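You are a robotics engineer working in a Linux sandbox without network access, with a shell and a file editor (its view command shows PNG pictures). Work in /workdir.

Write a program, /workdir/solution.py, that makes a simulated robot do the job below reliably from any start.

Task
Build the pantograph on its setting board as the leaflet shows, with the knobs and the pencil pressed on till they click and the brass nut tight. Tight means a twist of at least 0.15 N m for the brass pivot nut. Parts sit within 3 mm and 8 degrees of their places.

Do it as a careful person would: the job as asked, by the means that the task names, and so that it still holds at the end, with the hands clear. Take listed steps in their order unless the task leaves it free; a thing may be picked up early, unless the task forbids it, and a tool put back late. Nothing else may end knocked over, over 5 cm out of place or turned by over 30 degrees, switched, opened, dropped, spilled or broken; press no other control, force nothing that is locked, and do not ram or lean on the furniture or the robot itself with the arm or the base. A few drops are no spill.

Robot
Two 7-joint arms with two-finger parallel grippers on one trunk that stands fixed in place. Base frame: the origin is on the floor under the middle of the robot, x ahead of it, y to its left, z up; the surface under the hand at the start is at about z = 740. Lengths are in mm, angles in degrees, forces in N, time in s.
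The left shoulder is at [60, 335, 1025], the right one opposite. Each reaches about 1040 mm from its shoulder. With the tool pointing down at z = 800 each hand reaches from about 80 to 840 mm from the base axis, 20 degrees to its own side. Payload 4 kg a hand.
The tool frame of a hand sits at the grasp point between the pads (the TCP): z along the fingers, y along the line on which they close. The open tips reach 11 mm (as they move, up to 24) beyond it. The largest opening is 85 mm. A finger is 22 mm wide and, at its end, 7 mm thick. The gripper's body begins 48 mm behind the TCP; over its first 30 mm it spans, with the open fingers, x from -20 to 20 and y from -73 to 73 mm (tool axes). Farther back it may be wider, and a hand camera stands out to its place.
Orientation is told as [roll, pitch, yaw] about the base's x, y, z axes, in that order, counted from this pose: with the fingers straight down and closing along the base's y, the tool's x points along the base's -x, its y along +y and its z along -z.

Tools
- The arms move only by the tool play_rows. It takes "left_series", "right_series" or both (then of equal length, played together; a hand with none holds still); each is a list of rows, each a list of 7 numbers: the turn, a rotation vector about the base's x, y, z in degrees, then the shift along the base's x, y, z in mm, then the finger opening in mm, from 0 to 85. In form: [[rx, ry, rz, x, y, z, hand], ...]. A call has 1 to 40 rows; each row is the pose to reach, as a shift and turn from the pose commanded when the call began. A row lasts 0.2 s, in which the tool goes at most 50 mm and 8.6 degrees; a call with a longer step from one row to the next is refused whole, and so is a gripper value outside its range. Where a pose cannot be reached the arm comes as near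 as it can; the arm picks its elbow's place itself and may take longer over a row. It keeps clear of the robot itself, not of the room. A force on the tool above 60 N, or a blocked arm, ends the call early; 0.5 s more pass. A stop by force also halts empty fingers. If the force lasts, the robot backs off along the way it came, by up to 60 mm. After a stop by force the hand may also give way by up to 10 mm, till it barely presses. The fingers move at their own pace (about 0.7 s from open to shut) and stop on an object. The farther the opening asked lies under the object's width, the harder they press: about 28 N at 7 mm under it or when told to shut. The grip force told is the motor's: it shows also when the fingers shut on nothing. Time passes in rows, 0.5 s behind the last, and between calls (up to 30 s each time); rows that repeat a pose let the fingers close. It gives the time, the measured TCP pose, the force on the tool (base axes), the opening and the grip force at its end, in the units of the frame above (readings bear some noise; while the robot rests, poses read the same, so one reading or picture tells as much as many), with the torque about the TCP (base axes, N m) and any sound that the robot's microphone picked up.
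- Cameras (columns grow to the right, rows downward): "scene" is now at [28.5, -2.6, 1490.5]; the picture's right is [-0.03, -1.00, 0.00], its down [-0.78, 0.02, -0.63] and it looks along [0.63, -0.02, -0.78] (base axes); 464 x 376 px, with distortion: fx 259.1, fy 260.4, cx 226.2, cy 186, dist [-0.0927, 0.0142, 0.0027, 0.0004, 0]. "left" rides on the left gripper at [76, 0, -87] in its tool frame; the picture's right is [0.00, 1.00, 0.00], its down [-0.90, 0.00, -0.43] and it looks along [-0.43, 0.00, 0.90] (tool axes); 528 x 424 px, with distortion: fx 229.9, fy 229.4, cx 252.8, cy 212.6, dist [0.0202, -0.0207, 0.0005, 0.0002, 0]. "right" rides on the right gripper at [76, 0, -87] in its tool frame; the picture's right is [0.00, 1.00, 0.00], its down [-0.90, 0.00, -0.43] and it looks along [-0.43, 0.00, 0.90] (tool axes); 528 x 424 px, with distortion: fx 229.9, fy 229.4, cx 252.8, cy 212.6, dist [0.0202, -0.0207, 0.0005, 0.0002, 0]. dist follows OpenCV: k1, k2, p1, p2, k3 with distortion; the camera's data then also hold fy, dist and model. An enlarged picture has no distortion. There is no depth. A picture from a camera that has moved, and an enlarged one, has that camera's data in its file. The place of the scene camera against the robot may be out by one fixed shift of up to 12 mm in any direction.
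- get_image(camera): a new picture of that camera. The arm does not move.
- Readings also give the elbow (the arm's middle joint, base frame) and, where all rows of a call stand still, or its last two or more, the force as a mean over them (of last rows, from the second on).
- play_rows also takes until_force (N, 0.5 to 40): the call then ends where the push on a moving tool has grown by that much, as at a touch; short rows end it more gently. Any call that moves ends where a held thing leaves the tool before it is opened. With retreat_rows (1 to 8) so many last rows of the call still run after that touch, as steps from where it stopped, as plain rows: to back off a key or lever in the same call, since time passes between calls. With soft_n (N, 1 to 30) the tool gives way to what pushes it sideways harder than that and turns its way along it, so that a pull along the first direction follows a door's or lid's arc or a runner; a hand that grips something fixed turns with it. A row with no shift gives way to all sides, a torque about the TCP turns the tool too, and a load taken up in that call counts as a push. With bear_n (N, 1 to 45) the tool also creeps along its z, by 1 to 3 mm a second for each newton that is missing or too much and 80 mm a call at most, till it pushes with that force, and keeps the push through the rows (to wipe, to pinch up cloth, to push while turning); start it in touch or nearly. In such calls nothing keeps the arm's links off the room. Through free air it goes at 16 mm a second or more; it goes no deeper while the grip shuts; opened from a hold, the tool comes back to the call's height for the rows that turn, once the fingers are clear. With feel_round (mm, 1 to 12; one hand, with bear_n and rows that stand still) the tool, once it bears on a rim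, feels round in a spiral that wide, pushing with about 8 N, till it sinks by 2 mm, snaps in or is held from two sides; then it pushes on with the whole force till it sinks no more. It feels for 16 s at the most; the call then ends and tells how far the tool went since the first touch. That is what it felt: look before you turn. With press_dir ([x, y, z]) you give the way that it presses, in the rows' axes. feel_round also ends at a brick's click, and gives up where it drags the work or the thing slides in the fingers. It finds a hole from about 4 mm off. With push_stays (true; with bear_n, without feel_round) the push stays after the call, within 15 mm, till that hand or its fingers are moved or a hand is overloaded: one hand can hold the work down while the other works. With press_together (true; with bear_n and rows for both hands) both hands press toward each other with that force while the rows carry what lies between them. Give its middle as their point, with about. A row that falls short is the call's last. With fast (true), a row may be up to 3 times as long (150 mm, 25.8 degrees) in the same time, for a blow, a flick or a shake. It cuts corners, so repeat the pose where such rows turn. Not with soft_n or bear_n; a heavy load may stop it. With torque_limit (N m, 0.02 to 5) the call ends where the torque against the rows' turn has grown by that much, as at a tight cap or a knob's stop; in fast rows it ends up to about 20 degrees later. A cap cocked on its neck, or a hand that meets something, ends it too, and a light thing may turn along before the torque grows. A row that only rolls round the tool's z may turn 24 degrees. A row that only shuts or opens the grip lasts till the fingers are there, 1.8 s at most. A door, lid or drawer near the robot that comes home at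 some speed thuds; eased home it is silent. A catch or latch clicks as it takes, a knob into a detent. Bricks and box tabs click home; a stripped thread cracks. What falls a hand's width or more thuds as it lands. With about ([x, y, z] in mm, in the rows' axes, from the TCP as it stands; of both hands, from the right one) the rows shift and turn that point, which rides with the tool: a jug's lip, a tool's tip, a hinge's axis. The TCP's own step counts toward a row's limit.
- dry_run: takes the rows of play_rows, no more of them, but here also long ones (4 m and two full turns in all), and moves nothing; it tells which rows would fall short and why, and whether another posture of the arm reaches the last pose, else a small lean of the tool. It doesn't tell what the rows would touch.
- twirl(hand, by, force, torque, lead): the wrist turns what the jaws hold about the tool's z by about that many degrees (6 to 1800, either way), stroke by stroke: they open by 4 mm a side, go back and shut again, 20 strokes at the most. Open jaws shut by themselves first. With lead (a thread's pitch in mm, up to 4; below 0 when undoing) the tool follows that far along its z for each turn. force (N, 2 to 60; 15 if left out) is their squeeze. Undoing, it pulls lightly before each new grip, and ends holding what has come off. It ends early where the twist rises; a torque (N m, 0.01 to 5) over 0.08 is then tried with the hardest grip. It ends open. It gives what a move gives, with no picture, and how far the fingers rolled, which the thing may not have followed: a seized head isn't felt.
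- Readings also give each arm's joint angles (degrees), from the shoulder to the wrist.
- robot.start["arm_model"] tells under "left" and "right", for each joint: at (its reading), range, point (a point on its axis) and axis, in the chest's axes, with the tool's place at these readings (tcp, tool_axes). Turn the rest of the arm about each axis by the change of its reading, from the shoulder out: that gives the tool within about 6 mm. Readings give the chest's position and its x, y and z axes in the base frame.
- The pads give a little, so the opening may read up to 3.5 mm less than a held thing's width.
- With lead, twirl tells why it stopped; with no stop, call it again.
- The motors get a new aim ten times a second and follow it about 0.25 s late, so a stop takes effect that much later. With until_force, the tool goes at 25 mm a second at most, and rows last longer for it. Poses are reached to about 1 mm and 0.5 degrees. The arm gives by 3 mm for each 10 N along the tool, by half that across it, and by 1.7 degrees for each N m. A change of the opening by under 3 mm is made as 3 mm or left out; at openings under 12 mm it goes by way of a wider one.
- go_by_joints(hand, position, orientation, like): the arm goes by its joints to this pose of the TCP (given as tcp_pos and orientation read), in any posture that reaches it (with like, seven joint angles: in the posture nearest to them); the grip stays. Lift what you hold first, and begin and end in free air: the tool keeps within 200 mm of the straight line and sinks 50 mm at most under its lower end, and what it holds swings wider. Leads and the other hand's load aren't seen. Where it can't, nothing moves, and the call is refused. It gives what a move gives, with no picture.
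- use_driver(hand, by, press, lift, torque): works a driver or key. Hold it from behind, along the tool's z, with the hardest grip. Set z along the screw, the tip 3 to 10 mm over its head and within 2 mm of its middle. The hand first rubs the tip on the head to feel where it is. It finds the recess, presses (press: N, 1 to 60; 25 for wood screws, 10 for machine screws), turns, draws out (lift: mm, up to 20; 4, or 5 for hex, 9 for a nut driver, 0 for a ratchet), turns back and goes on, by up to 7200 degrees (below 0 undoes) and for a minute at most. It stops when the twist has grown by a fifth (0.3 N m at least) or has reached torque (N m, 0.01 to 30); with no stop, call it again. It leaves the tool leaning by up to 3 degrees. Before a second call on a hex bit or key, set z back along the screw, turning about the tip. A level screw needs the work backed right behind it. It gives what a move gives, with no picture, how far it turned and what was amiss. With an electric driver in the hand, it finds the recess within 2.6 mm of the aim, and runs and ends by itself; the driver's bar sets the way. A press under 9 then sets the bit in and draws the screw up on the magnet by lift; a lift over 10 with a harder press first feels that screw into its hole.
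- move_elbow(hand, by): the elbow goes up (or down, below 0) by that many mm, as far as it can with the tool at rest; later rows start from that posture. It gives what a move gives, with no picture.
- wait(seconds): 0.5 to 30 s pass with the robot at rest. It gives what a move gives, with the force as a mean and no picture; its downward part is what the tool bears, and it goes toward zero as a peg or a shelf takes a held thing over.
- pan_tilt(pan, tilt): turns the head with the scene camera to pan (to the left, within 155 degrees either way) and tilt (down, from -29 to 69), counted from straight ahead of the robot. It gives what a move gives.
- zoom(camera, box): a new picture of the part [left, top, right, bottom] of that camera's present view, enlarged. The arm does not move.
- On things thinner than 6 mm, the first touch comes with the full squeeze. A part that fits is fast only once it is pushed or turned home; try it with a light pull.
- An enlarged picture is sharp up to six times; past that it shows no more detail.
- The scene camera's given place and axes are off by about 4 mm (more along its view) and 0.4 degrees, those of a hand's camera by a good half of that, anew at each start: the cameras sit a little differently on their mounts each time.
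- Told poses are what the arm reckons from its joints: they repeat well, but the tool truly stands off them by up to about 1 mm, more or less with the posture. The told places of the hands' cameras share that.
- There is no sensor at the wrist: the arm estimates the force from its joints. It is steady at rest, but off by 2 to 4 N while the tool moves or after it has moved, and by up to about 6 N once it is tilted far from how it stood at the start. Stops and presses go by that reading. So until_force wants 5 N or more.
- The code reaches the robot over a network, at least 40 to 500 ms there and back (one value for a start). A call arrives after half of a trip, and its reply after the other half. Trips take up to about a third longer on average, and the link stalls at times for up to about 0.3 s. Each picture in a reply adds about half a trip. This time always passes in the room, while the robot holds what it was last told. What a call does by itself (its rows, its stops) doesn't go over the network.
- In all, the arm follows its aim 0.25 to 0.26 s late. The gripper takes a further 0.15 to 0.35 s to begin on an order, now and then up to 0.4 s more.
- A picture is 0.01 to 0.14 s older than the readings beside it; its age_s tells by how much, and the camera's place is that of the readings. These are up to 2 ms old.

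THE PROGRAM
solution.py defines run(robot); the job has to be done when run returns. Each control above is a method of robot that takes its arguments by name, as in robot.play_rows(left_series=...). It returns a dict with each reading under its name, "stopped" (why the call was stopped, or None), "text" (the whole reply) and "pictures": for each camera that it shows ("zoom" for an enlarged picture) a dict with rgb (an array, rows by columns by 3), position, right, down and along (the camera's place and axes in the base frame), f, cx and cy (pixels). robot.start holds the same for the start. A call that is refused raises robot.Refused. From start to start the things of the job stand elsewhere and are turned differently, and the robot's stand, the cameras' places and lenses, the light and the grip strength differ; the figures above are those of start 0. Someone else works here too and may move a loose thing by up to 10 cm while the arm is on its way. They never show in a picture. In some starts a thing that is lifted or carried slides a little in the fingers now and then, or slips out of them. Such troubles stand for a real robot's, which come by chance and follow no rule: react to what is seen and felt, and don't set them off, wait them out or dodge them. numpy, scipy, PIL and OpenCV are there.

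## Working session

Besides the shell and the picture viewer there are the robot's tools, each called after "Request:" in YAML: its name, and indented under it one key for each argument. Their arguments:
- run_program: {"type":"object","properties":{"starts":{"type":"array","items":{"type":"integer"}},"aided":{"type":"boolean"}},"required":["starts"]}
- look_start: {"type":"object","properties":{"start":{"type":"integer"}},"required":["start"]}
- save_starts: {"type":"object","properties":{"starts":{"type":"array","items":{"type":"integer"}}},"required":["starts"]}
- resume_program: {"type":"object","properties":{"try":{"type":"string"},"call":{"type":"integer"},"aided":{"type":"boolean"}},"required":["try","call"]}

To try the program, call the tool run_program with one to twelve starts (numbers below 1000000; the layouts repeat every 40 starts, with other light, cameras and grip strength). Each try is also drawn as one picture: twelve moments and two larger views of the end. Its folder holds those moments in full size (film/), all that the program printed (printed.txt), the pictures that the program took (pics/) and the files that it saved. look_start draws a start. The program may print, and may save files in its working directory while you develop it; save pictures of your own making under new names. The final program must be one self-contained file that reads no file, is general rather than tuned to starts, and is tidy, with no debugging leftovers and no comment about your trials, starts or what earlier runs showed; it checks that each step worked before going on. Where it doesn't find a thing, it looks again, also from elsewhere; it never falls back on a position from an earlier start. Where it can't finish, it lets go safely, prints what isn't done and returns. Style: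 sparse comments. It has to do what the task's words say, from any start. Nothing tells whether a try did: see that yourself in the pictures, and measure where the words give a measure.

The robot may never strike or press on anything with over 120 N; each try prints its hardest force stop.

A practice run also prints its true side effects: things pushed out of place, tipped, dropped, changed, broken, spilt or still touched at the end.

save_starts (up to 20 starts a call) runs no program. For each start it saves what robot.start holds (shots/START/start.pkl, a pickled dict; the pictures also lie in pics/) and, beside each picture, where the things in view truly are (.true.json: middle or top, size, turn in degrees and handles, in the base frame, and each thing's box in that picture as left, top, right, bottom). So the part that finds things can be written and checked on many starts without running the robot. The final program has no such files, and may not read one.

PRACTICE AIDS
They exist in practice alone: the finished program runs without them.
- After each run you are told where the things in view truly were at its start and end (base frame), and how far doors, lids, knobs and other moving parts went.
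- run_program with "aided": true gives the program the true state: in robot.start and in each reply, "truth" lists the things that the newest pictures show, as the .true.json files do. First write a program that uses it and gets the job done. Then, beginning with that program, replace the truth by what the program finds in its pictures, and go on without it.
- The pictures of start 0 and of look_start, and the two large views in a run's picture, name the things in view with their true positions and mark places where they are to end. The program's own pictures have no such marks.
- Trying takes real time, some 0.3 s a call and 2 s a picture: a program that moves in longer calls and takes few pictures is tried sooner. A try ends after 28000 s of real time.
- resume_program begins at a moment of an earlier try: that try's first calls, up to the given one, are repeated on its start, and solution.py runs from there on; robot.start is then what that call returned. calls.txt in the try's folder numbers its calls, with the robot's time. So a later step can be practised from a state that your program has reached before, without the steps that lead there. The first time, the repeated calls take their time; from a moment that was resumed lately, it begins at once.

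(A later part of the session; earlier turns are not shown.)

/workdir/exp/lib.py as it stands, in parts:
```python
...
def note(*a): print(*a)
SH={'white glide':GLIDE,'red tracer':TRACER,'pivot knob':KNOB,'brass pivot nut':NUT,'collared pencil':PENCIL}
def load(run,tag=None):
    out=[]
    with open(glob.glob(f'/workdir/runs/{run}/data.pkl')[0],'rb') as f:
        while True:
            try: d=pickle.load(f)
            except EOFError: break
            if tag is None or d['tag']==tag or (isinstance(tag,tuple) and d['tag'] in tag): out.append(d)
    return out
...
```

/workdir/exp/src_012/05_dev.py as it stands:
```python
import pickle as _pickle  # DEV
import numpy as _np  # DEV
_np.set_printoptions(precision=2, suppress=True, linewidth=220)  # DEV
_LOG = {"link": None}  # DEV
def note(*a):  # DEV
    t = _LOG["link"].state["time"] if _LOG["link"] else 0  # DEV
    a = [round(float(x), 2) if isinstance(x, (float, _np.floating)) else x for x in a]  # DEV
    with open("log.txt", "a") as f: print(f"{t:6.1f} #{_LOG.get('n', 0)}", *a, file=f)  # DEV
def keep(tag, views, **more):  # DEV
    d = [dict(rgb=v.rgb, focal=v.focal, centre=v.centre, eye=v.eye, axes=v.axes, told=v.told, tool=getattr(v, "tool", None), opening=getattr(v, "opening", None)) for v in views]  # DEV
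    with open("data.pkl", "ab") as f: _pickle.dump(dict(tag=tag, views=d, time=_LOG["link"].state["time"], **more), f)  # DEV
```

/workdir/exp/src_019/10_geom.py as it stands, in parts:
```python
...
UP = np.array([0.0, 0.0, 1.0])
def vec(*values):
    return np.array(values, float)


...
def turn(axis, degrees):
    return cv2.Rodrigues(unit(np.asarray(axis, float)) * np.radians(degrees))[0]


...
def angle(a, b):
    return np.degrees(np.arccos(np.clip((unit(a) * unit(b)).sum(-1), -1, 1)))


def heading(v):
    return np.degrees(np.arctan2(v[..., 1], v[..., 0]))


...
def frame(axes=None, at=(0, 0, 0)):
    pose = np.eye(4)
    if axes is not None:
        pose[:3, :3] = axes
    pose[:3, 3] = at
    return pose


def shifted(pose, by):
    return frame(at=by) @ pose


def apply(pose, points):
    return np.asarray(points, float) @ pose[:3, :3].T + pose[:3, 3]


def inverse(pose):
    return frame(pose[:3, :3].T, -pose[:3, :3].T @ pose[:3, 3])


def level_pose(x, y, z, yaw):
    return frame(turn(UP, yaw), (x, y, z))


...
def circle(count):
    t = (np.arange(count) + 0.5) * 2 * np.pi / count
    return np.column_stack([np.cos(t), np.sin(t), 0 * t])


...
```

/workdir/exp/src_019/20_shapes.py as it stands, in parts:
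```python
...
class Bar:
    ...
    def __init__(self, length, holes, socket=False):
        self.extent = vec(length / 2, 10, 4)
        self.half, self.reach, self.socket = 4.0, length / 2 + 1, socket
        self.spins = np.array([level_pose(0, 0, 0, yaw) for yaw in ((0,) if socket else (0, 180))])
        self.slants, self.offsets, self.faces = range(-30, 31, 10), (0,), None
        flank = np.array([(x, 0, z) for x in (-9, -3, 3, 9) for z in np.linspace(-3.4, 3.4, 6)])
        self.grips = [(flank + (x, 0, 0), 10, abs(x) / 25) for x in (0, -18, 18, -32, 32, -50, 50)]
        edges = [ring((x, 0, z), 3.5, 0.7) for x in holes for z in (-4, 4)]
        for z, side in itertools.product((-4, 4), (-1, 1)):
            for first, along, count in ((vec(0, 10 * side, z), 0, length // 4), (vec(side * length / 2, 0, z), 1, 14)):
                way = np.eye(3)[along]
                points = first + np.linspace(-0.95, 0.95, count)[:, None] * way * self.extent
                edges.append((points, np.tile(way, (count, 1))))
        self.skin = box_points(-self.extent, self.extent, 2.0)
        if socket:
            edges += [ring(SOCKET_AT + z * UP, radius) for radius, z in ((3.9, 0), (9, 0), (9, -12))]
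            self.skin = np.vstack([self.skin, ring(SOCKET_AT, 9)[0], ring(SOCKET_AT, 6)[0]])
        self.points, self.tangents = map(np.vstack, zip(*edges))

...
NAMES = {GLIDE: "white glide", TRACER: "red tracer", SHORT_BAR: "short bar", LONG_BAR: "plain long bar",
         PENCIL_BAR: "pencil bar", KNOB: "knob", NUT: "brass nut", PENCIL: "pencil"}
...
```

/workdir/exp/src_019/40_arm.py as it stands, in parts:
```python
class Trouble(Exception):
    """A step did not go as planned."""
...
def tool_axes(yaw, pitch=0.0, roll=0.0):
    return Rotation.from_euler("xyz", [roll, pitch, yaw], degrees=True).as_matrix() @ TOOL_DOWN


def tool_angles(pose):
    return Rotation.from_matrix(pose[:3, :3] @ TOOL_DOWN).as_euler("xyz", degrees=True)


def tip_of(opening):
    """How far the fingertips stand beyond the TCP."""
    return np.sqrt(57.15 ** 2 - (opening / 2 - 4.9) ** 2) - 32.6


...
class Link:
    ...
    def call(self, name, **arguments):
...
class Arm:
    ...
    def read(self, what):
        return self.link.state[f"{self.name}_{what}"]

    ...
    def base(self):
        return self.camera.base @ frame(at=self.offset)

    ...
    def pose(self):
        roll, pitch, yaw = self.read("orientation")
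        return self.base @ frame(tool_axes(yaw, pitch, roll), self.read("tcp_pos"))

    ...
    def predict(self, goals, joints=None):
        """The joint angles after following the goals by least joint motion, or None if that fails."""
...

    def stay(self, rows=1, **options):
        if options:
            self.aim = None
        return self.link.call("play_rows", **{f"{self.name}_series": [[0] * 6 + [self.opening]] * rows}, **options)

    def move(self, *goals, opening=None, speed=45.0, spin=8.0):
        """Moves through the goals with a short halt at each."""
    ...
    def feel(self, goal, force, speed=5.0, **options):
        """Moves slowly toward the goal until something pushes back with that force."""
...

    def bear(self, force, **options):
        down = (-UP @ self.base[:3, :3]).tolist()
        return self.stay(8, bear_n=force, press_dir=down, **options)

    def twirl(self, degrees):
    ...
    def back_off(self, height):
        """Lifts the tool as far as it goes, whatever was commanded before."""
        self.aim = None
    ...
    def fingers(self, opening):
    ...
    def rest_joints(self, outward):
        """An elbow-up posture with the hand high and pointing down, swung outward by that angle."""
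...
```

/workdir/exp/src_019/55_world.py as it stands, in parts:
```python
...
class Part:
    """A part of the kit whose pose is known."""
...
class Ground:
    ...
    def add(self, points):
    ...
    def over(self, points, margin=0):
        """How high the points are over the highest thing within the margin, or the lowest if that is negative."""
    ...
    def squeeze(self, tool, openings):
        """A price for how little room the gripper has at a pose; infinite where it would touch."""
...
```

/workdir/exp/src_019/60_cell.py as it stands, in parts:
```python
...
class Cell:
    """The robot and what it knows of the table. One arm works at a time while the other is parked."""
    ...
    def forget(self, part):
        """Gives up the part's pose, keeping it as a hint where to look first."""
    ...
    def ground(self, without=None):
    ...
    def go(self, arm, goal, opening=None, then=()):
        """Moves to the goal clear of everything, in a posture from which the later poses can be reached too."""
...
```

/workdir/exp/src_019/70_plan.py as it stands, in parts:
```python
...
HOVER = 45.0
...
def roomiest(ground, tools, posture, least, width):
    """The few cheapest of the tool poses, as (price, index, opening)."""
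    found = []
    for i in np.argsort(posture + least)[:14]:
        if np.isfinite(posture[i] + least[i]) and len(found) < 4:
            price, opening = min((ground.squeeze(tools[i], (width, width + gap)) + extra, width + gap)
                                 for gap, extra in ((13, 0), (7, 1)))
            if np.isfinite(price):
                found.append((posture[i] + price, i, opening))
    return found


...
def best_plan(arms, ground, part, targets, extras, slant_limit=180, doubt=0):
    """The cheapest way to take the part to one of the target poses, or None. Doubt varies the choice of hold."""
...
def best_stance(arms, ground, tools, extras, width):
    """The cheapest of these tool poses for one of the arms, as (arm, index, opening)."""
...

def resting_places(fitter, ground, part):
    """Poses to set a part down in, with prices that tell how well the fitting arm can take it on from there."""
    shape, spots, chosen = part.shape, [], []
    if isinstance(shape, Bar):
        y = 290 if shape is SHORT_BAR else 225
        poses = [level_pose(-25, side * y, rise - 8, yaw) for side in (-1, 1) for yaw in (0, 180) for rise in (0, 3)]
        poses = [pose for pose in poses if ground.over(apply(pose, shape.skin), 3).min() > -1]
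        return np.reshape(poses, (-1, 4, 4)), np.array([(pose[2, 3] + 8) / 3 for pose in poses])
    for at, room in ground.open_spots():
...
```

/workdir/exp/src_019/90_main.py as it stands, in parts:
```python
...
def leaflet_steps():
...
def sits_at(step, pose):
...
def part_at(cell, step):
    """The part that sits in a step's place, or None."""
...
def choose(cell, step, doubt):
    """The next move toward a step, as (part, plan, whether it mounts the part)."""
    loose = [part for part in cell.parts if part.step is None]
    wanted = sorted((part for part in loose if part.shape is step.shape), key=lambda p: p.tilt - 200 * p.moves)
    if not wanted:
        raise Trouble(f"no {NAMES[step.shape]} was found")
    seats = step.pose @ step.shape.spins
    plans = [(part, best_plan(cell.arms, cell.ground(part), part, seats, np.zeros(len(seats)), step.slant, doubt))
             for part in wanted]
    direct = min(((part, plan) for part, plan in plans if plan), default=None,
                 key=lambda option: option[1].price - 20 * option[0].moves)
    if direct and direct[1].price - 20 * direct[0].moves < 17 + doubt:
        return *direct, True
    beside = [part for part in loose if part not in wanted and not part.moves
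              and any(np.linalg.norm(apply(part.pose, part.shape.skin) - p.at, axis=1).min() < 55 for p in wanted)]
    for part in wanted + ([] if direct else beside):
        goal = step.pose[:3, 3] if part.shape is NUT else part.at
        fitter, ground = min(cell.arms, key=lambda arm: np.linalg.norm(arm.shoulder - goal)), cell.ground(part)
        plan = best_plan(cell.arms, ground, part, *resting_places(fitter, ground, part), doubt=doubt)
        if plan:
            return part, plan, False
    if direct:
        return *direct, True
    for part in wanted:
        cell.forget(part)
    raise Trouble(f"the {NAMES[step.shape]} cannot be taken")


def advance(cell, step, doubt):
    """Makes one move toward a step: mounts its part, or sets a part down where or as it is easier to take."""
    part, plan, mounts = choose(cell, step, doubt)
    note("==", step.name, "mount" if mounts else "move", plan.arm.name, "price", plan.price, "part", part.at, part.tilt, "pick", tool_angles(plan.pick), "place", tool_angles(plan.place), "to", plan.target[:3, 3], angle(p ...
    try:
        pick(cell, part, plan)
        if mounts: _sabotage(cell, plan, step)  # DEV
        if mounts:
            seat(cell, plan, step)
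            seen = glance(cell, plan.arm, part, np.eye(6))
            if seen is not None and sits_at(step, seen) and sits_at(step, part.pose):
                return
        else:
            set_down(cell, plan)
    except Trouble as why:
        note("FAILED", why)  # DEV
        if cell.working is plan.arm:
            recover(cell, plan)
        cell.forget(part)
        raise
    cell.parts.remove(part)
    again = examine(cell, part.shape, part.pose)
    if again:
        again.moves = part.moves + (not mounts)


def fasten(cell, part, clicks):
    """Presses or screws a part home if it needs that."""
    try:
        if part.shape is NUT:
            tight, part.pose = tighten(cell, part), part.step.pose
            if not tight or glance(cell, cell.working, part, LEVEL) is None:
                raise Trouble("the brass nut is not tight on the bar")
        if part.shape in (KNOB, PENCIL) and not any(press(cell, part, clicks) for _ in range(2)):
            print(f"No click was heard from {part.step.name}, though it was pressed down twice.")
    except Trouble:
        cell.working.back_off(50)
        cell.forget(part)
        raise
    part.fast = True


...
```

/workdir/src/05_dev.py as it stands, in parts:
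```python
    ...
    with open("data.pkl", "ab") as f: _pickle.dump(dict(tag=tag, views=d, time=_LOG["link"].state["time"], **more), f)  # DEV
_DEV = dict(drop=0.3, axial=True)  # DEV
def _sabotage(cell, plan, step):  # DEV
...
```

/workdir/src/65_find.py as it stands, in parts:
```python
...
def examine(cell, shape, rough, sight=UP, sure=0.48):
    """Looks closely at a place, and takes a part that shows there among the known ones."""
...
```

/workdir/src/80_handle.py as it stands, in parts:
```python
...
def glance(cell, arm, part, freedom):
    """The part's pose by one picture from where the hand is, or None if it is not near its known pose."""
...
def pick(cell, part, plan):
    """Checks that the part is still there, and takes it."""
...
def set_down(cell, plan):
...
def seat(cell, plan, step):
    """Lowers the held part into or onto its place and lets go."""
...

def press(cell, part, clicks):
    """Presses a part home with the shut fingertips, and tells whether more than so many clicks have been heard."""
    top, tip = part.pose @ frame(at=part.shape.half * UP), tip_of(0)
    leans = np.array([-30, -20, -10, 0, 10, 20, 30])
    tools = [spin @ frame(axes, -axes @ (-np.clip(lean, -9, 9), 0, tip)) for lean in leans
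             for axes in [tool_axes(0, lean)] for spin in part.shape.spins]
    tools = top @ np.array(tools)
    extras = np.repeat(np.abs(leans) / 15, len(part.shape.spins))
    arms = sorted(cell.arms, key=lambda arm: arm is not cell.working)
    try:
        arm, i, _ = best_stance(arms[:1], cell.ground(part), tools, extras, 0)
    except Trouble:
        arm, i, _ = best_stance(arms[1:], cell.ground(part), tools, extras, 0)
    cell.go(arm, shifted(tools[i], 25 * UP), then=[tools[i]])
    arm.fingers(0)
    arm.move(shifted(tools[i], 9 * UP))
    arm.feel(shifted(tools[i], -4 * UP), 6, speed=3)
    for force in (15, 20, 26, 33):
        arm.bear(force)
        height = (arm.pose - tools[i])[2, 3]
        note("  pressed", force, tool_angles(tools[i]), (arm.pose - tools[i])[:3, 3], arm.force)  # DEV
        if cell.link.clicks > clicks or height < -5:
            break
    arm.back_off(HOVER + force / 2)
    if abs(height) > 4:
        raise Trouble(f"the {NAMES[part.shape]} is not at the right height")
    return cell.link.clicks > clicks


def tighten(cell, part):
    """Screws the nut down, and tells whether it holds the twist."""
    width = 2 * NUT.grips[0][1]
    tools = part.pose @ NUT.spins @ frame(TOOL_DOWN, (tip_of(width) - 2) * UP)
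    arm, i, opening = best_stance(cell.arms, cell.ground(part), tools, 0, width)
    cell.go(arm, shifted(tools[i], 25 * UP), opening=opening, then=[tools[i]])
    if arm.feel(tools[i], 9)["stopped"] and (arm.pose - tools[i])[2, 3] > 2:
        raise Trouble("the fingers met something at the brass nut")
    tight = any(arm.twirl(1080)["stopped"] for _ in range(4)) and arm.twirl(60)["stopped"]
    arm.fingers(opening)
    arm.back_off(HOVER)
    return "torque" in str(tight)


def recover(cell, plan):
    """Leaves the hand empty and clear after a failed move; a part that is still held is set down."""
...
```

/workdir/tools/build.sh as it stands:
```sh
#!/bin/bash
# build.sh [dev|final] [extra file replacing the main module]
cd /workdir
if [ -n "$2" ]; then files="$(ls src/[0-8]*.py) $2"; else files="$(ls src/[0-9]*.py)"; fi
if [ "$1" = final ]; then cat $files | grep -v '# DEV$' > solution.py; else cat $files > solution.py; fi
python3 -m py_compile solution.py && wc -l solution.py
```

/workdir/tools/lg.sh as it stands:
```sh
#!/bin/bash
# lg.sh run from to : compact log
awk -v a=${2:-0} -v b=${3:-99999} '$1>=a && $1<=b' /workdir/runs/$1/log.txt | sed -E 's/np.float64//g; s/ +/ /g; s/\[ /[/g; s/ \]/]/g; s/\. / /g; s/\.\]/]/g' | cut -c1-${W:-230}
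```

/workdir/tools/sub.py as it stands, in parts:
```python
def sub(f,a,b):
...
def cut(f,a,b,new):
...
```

View /workdir/view/a.png

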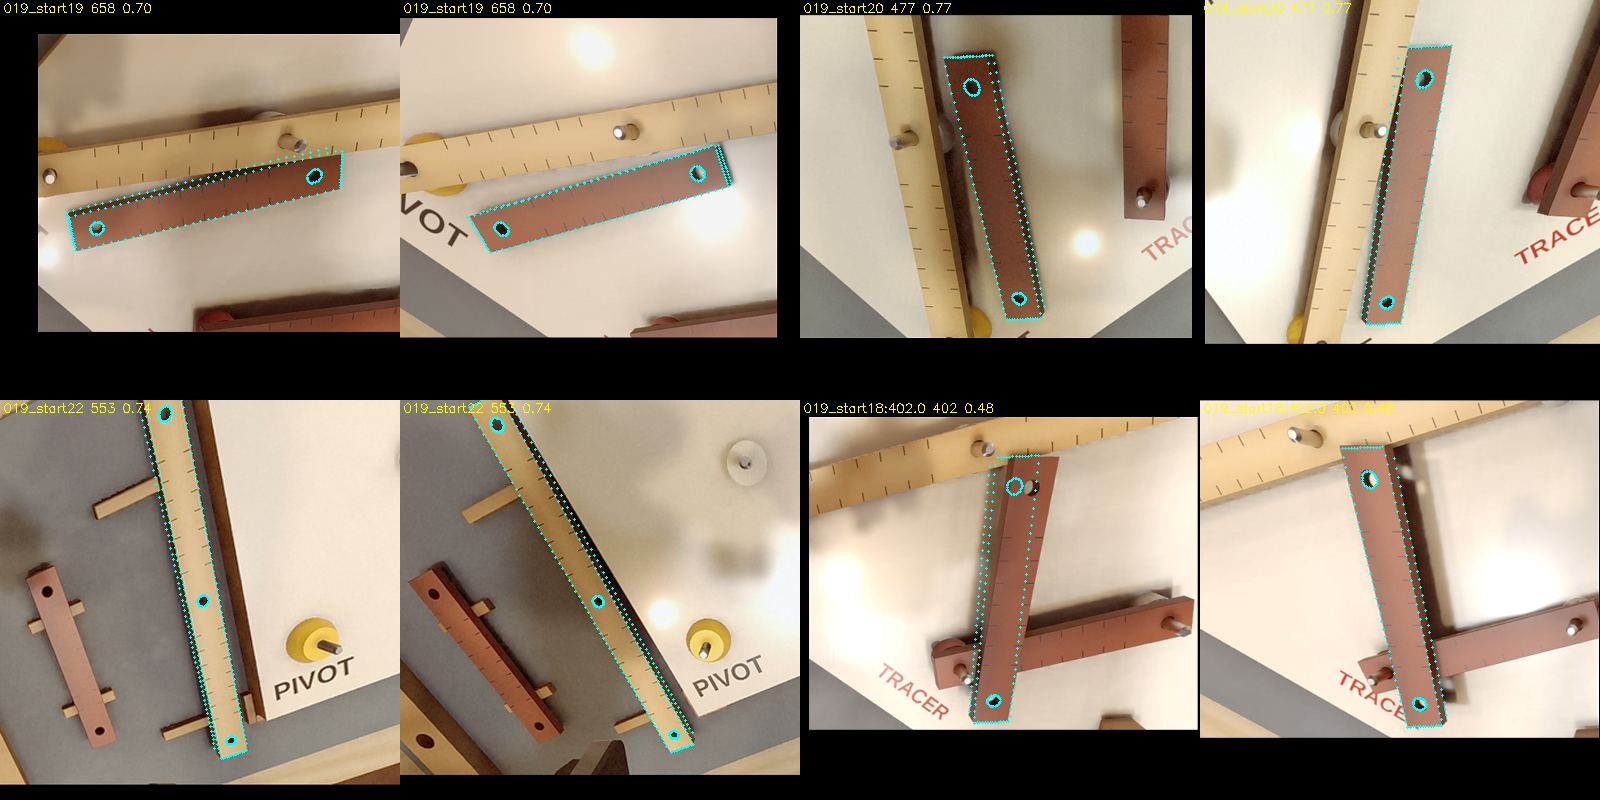

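```bash
cd /workdir; cat > /tmp/ed.py <<'EOF'
exec(open('/workdir/tools/sub.py').read())
sub('20_shapes.py','''        self.grips = [(flank + (x, 0, 0), 10, abs(x) / 25) for x in (0, -18, 18, -32, 32, -50, 50)]
''','''        self.grips = [(flank + (x, 0, 0), 10, abs(x) / 25 + 12 * (abs(x) > 50))
                      for x in (0, -18, 18, -32, 32, -50, 50, -70, 70, -90, 90, -110, 110) if abs(x) < length / 2 - 9]
''')
sub('70_plan.py','''                                 for gap, extra in ((13, 0), (7, 1)))''','''                                 for gap, extra in (((13, 0), (7, 1)) if width else ((0, 0),)))''')
sub('70_plan.py','''def resting_places(''','''def fingertips_on(arms, ground, tops, prices):
    """The arm and the tool pose that best lay the shut fingertips on one of these points."""
    leans = np.repeat(np.arange(-30, 31, 10), 24)
    stances = [level_pose(0, 0, 0, yaw) @ frame(tool_axes(0, lean)) @ frame(at=(np.clip(lean, -9, 9), 0, -tip_of(0)))
               for lean, yaw in zip(leans, itertools.cycle(range(0, 360, 15)))]
    tools = np.vstack([shifted(stances, top) for top in tops])
    arm, i, _ = best_stance(arms, ground, tools, np.add.outer(prices, np.abs(leans) / 15).ravel(), 0)
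    return arm, tools[i]


def best_drag(arms, ground, part, doubt):
    """How to slide a part along the ground to where it can be taken, as (arm, tool pose, shift)."""
    shape, skin = part.shape, apply(part.pose, part.shape.skin)
    spots = np.vstack([apply(part.pose, contact.mean(0)) + 5 * np.vstack([0 * UP, circle(6)])
                       for contact, _, _ in shape.grips[:7 if isinstance(shape, Bar) else 1]])
    tops = [vec(*spot[:2], skin[np.linalg.norm((skin - spot)[:, :2], axis=1) < 9, 2].max()) for spot in spots]
    chance = np.random.default_rng(doubt).uniform(0, min(doubt, 3), 100)
    prices = np.linalg.norm(spots - spots[0], axis=1) / 20 + chance[:len(spots)]
    arm, tool = fingertips_on(arms, ground, tops, prices)

    def sunk(shift):
        return (ground.over(skin + shift, 1) < -3).sum()

    lengthwise = heading(part.pose[:3, 0 if isinstance(shape, Bar) else 2])
    options = []
    for k, way in enumerate(turn(UP, lengthwise + yaw)[:, 0] for yaw in range(0, 360, 30)):
        for length in range(3, 91, 3):
            shift = length * way
            if (sunk(shift) > 1.1 * sunk(0) + 8 or ground.over(part.at + shift, -3) > ground.over(part.at, -3) + 3
                    or not np.isfinite(ground.squeeze(shifted(tool, shift), [0]))):
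                break
            if length in (12, 24, 48, 90) and arm.predict([tool, shifted(tool, shift)], arm.rest_joints(0)) is not None:
                moved = Part(shape, shifted(part.pose, shift))
                plan = best_plan(arms, ground, moved, moved.pose @ shape.spins, np.zeros(len(shape.spins)))
                options.append((plan.price + length / 20 + chance[-k] if plan else 99 - length / 20 + chance[-k], shift))
    if not options:
        raise Trouble(f"the {NAMES[shape]} can be neither taken nor slid")
    note("  drags", [(round(p), s[:2].round().tolist()) for p, s in sorted(options, key=lambda o: o[0])[:5]])  # DEV
    return arm, tool, min(options, key=lambda option: option[0])[1]


def resting_places(''')
cut('80_handle.py','def press(','def tighten(','''def touch(cell, arm, tool):
    """Lowers the shut fingertips to a pose until they meet something."""
    cell.go(arm, shifted(tool, 25 * UP), then=[tool])
    arm.fingers(0)
    arm.move(shifted(tool, 9 * UP))
    arm.feel(shifted(tool, -4 * UP), 6, speed=3)


def press(cell, part, clicks):
    """Presses a part home with the shut fingertips, and tells whether more than so many clicks have been heard."""
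    top = [part.at + part.shape.half * UP]
    arms = sorted(cell.arms, key=lambda arm: arm is not cell.working)
    try:
        arm, tool = fingertips_on(arms[:1], cell.ground(part), top, [0])
    except Trouble:
        arm, tool = fingertips_on(arms[1:], cell.ground(part), top, [0])
    touch(cell, arm, tool)
    for force in (15, 20, 26, 33):
        arm.bear(force)
        height = (arm.pose - tool)[2, 3]
        note("  pressed", force, tool_angles(tool), (arm.pose - tool)[:3, 3], arm.force)  # DEV
        if cell.link.clicks > clicks or height < -5:
            break
    arm.back_off(HOVER + force / 2)
    if abs(height) > 4:
        raise Trouble(f"the {NAMES[part.shape]} is not at the right height")
    return cell.link.clicks > clicks


def drag(cell, part, doubt):
    """Slides a part that the fingers have no room to take into the open, under the shut fingertips."""
    arm, tool, shift = best_drag(cell.arms, cell.ground(part), part, doubt)
    note("== drag", NAMES[part.shape], arm.name, part.at, part.tilt, "tool", tool[:3, 3], tool_angles(tool), "by", shift)  # DEV
    touch(cell, arm, tool)
    note("  touched", (arm.pose - tool)[:3, 3], arm.force)  # DEV
    if abs((arm.pose - tool)[2, 3]) < 5:
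        arm.bear(7)
        arm.bear(7, shift)
        part.pose = shifted(part.pose, (arm.pose - tool)[:3, 3] * (1, 1, 0))
        note("  dragged", (arm.pose - tool)[:3, 3], arm.force)  # DEV
    arm.back_off(HOVER)


''')
sub('40_arm.py','''    def bear(self, force, **options):
        down = (-UP @ self.base[:3, :3]).tolist()
        return self.stay(8, bear_n=force, press_dir=down, **options)
''','''    def bear(self, force, shift=np.zeros(3), **options):
        """Pushes straight down with that force, while the tool stands or goes slowly by that shift."""
        axes, self.aim = self.base[:3, :3], None
        steps = np.linspace(0, 1, 8 + int(np.linalg.norm(shift) / 3))
        rows = [[0, 0, 0, *(step * shift @ axes).tolist(), self.opening] for step in steps]
        self.link.call("play_rows", **{f"{self.name}_series": rows}, bear_n=force, press_dir=(-UP @ axes).tolist(),
                       **options)
''')
sub('40_arm.py','''    def stay(self, rows=1, **options):
        if options:
            self.aim = None
        return self.link.call("play_rows", **{f"{self.name}_series": [[0] * 6 + [self.opening]] * rows}, **options)
''','''    def stay(self, rows=1):
        self.link.call("play_rows", **{f"{self.name}_series": [[0] * 6 + [self.opening]] * rows})
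''')
sub('90_main.py','''    """The next move toward a step, as (part, plan, whether it mounts the part)."""''','''    """The next move toward a step, as (part, plan, whether it mounts the part); no plan if it cannot be taken."""''')
sub('90_main.py','''    if direct:
        return *direct, True
    for part in wanted:
        cell.forget(part)
    raise Trouble(f"the {NAMES[step.shape]} cannot be taken")
''','''    return (*direct, True) if direct else (wanted[doubt % len(wanted)], None, False)
''')
cut('90_main.py','def advance(','def fasten(','''def transfer(cell, part, plan, step=None):
    """Takes a part and mounts it as the step asks, or sets it down. Tells whether it then shows as mounted."""
    note("==", step.name if step else NAMES[part.shape], "mount" if step else "move", plan.arm.name, "price", plan.price, "part", part.at, part.tilt, "pick", tool_angles(plan.pick), "place", tool_angles(plan.place), "to", plan.target[:3, 3], angle(plan.target[:3, 2], UP), "w", plan.width, np.array(plan.opening), (inverse(part.pose) @ plan.pick)[:3, 3])  # DEV
    try:
        pick(cell, part, plan)
        if step is None:
            set_down(cell, plan)
            return False
        _sabotage(cell, plan, step)  # DEV
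        seat(cell, plan, step)
    except Trouble as why:
        note("FAILED", why)  # DEV
        if cell.working is plan.arm:
            recover(cell, plan)
        raise
    seen = glance(cell, plan.arm, part, np.eye(6))
    return seen is not None and sits_at(step, seen) and sits_at(step, part.pose)


def advance(cell, step, doubt):
    """Makes one move toward a step: mounts its part, or brings a part to where or as it is easier to take."""
    part, plan, mounts = choose(cell, step, doubt)
    try:
        if plan is None:
            drag(cell, part, doubt + part.moves)
        elif transfer(cell, part, plan, step if mounts else None):
            return
    except Trouble:
        cell.forget(part)
        raise
    cell.parts.remove(part)
    again = examine(cell, part.shape, part.pose)
    if again:
        again.moves = part.moves + (not mounts)


''')
EOF
python3 /tmp/ed.py; grep -n "stay(\|\.bear(" src/*.py | cut -c1-140
cat > exp/p2.py <<'EOF'
# p2.py run : the planner on the last state of a run
exec(open('/workdir/exp/lib.py').read()); exec(open('/workdir/src/90_main.py').read()); import json
np.set_printoptions(precision=0,suppress=True,linewidth=200)
class R:
    class Refused(Exception): pass
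for run in sys.argv[1:]:
    s=int(run.split('start')[1]); d=load(run,'examine')[-1]
    r=R(); r.start=pickle.load(open(f'/workdir/shots/{s}/start.pkl','rb')); cell=Cell(r)
    b=[t for c in ['scene','left','right'] for t in json.load(open(f'/workdir/shots/{s}/pics/000_{c}.true.json'))['things'] if t['name']=='setting board'][0]['centre']
    for a in cell.arms: a.camera.base=inverse(level_pose(b[0],b[1],772,0))
    cell.parts=[Part(SH[n],p) for n,p in d['parts']]; steps=leaflet_steps()
    step=[st for st in steps if not part_at(cell,st)][0]; part=Part(SH[d['shape']],d['pose']); cell.parts.append(part)
    for j in range(4):
        t0=time.time(); p,plan,m=choose(cell,step,0)
        if plan is None:
            arm,tool,shift=best_drag(cell.arms,cell.ground(p),p,0); print('drag',arm.name,apply(inverse(p.pose),tool[:3,3]),tool_angles(tool),shift,time.time()-t0); p.pose=shifted(p.pose,shift); p.moves+=1; continue
        print(run,m,plan.price,(inverse(p.pose)@plan.pick)[:3,3],p is part,time.time()-t0)
        if m: break
        p.pose=plan.target; p.moves+=1
EOF
python3 exp/p2.py 019_start19 019_start20 019_start22
```

```text
src/05_dev.py:22:    note("SABOTAGE", step.name, arm.pose[:3, 3]); arm.fingers(arm.width + 12); arm.stay(3); arm.fingers(0)  # DEV
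src/40_arm.py:237:    def stay(self, rows=1):
src/40_arm.py:284:        self.stay()
src/80_handle.py:149:            arm.bear(8)
src/80_handle.py:152:            arm.bear(9, feel_round=3.5)
src/80_handle.py:183:        arm.bear(force)
src/80_handle.py:201:        arm.bear(7)
src/80_handle.py:202:        arm.bear(7, shift)
src/80_handle.py:226:        arm.stay(3)
  drags [(9, [-1.0, -24.0]), (9, [-21.0, -11.0]), (9, [-13.0, -20.0]), (10, [-24.0, 1.0]), (10, [21.0, -43.0])]
drag right [-0. -2. 29.] [   0.    0. -135.] [ -1. -24.   0.] 2.107619524002075
019_start19 True 7.038331669638164 [ 0.  0. 23.] True 0.06162548065185547
  drags [(9, [-22.0, -10.0]), (9, [-2.0, -24.0]), (9, [-13.0, -20.0]), (9, [-7.0, -10.0]), (9, [-24.0, 2.0])]
drag right [ 0.  0. 28.] [   0.    0. -135.] [-22. -10.   0.] 1.7732188701629639
019_start20 True 7.120689095181607 [ 0.  0. 23.] True 0.06442451477050781
  drags [(9, [-90.0, 3.0]), (97, [-48.0, 2.0]), (98, [-24.0, 1.0]), (98, [-12.0, 0.0]), (98, [-11.0, -6.0])]
drag left [-1.  0. 29.] [  0.   0. 150.] [-90.   3.   0.] 3.625856876373291
019_start22 True 4.840919291392532 [-50.   0.  18.] True 0.0932912826538086
```

```bash
cd /workdir; for s in 16 17 18 19 20 21 22 23; do W=200 tools/lg.sh 019_start$s | grep -A7 -E "== .* w (12|14|10)\.0" | grep -E "==|closed|FAILED|set down|examine|felt " | cut -c1-175 | head -12; done | head -50
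```

```text
 432.8 #235 == the white glide in the left hole move left price 2.04 part [23.24 429.23 -19.14] 77.69 pick [12.31 0 170.81] place [0 0 120] to [30 120 10.98] 90.0 w 12.0 [25 2
 444.4 #240 closed 11.9 36.7 [0.42 0.09 -0.05] [0.5 1.8 0.9]
 451.8 #244 set down [-0.06 0.01 1.8] [0.1 0.3 2.6]
 459.6 #251 examine white glide [29.92 119.95 12.79] -> [29.72 120.6 10.47] tilt 90.14 score 0.69
1283.8 #611 == the pencil mount right price 3.01 part [100.09 -299.71 29.87] 0.0 pick [0 0 -165] place [0 0 -150] to [-70 -140 33.7] 0.0 w 14.0 [27 27] [0 0 34.81]
1300.8 #618 closed 13.9 36.8 [0.09 -0.46 -0.45] [0.6 -1.8 0.5]
1307.7 #622 FAILED sabotage
1613.5 #796 == the pencil move right price 2.07 part [-33.75 -237.65 -13.24] 90.12 pick [0.12 0 130.52] place [0 -15 -120] to [-120 -300 -13.03] 90.0 w 14.0 [27 27] [-28.21 0 
1622.7 #801 closed 13.9 37.0 [-0.06 0.03 -0.01] [-1.5 -1.5 0.4]
1631.0 #805 set down [-0.32 -0.27 -0.57] [-1.3 -1.8 -1.8]
1638.9 #812 examine pencil [-120.24 -300.35 -13.54] -> [-117.97 -297.12 -12.97] tilt 89.87 score 0.58
1638.9 #812 == the pencil mount left price 15.22 part [-117.97 -297.12 -12.97] 89.87 pick [0 44.87 149.43] place [-0 -45 30] to [-70 -140 33.7] 0.0 w 7.4 [20.4 20.4] [-20.18 0
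1129.4 #493 == the pencil mount right price 4.9 part [99.78 -299.83 30.07] 0.0 pick [0 0 -165] place [0 0 -150] to [-70 -140 33.7] 0.0 w 14.0 [27 27] [0 0 34.81]
1150.1 #500 closed 14.1 42.6 [0.54 0.58 0.28] [-2.7 -2.8 -1.6]
1161.8 #505 felt [0.35 0.35 1.1] [-1.2 -1.1 4.9] [-0.07 -0.07 0.28]
 251.8 #127 == the white glide in the right hole move left price 1.71 part [-187.86 89.65 -18.25] 76.6 pick [-13.86 -14.58 81.5] place [0 0 -180] to [-70 70 10.98] 90.0 w 12.0
 261.7 #132 closed 12.0 40.6 [-0.33 -0.11 0.2] [-0.9 0.2 2.5]
 270.3 #136 set down [0.29 0.42 0.55] [0 0 3.8]
 278.8 #143 examine white glide [-69.7 70.42 11.53] -> [-71.18 70.64 10.23] tilt 89.9 score 0.64
 278.8 #143 == the white glide in the right hole mount left price 11.26 part [-71.18 70.64 10.23] 89.9 pick [0 44.9 90.04] place [-0 -45 15] to [14.85 -70 11.1] 0.0 w 6.0 [19 
 317.4 #157 == the red tracer in the tracer hole move left price 2.07 part [-78.61 441.59 -21.4] 102.27 pick [12.27 0 176.58] place [0 0 -150] to [-140 320 -9.02] 90.0 w 12.0 
 332.5 #163 closed 12.1 29.7 [0.07 0.08 0.06] [-1.5 0.5 1]
 340.0 #167 set down [-0.04 0.46 -0.79] [-0.8 -0 1.1]
 349.1 #174 examine red tracer [-140 320.42 -9.82] -> [-139.13 321.28 -10.06] tilt 90.41 score 0.45
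 238.1 #124 == the white glide in the left hole move left price 2.97 part [120.35 477.43 -20.74] 90.11 pick [0.11 15 179.95] place [0 15 -150] to [50 120 10.98] 90.0 w 12.0 [2
 250.3 #129 closed 12.2 23.1 [-0.09 0.47 -0.44] [-1.8 0.7 2.5]
 257.5 #133 set down [0.08 0.07 0.1] [-1.4 1.8 0.4]
 265.9 #140 examine white glide [50.04 119.9 11.04] -> [49.44 120.07 11.04] tilt 90.11 score 0.61
 265.9 #140 == the white glide in the left hole mount left price 10.37 part [49.44 120.07 11.04] 90.11 pick [0 45.11 120.19] place [0 -45 60] to [14.85 70 11.1] 0.0 w 6.0 [19 
 291.5 #155 == the white glide in the right hole move left price 6.52 part [-60.85 191.6 -8.52] 90.64 pick [0.74 30 122.27] place [0 0 -150] to [-50 80 10.98] 90.0 w 12.0 [19 
 301.8 #160 closed 12.2 22.5 [0.04 0.16 0.35] [-0.2 1 0.8]
 309.8 #164 set down [-0.15 0.09 1.08] [-2.3 1.1 4]
 318.5 #171 examine white glide [-50.13 80.05 12.05] -> [-50.17 79.75 11.38] tilt 90.06 score 0.64
 318.5 #171 == the white glide in the right hole mount left price 9.87 part [-50.17 79.75 11.38] 90.06 pick [-0 45.06 119.9] place [-0 -45 45] to [14.85 -70 11.1] 0.0 w 6.0 [1
 679.2 #379 == the knob on the tracer pin move left price 7.12 part [10.87 113.69 9.61] 89.79 pick [0.21 0 -158.42] place [0 0 180] to [-20 230 -11.07] 90.0 w 14.0 [21 27] [-2
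 693.7 #385 closed 14.1 22.7 [0.53 0.59 0.21] [-0.7 0.4 0.7]
 293.5 #141 == the white glide in the right hole move left price 1.98 part [100.59 476.05 -20.75] 90.21 pick [0.21 0 177.67] place [0 0 -150] to [70 120 10.98] 90.0 w 12.0 [25
 304.2 #146 closed 12.0 23.3 [0.31 0.26 -0.56] [-0.3 0.5 0.3]
 307.1 #147 FAILED the left arm was stopped: stopped in row 10 (left hand): the held thing left the tool; the commanded pose is now the measured one
 316.3 #154 examine white glide [79.85 242.02 -10] -> [69.24 242.1 5.34] tilt 67.57 score 0.2
 358.0 #176 == the white glide in the right hole move left price 2.27 part [64.93 328.62 -8.25] 89.86 pick [-0.14 0 177.83] place [0 0 -150] to [60 120 10.98] 90.0 w 12.0 [25 
 370.1 #181 closed 12.0 22.2 [0.35 -0.36 0.57] [-1.6 2.2 0.1]
 376.9 #185 set down [0.39 -0.07 2.03] [-0.9 1.6 1.7]
 386.3 #192 examine white glide [60.34 119.96 13.02] -> [69.32 125.96 11.49] tilt 89.7 score 0.68
 386.3 #192 == the white glide in the right hole mount left price 10.24 part [69.32 125.96 11.49] 89.7 pick [0 44.7 120.67] place [-0 -45 30] to [14.85 -70 11.1] 0.0 w 6.0 [19
 412.0 #206 == the red tracer in the tracer hole move left price 1.53 part [-114.78 312.77 -8.81] 90.45 pick [-0.45 0 -173.94] place [0 0 90] to [-50 80 10.98] 90.0 w 12.0 [25
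 426.0 #211 closed 12.0 22.6 [-0.2 -0.04 -0.02] [-0 0.9 0.5]
 434.7 #215 set down [-0.06 -0.1 0.51] [-1.2 3.2 3.1]
 531.3 #318 == the knob on the left pin move right price 10.63 part [-103.86 -344.23 -11] 89.79 pick [-0.21 0 179.7] place [-0 -15 180] to [-40 -230 -11.07] 90.0 w 14.0 [27 27
 539.8 #323 closed 14.1 37.7 [0.13 0.27 0.43] [1.8 2.3 0.6]
```

```bash
cd /workdir; sed -i 's/axial=True/axial=False/' src/05_dev.py; tools/build.sh dev; python3 tools/names.py | grep -v "unused local"
```

```text
1910 solution.py
undefined []
unused ['_']
unused methods []
long [1080, 1094, 1154, 1207, 1226, 1391, 1432]
```

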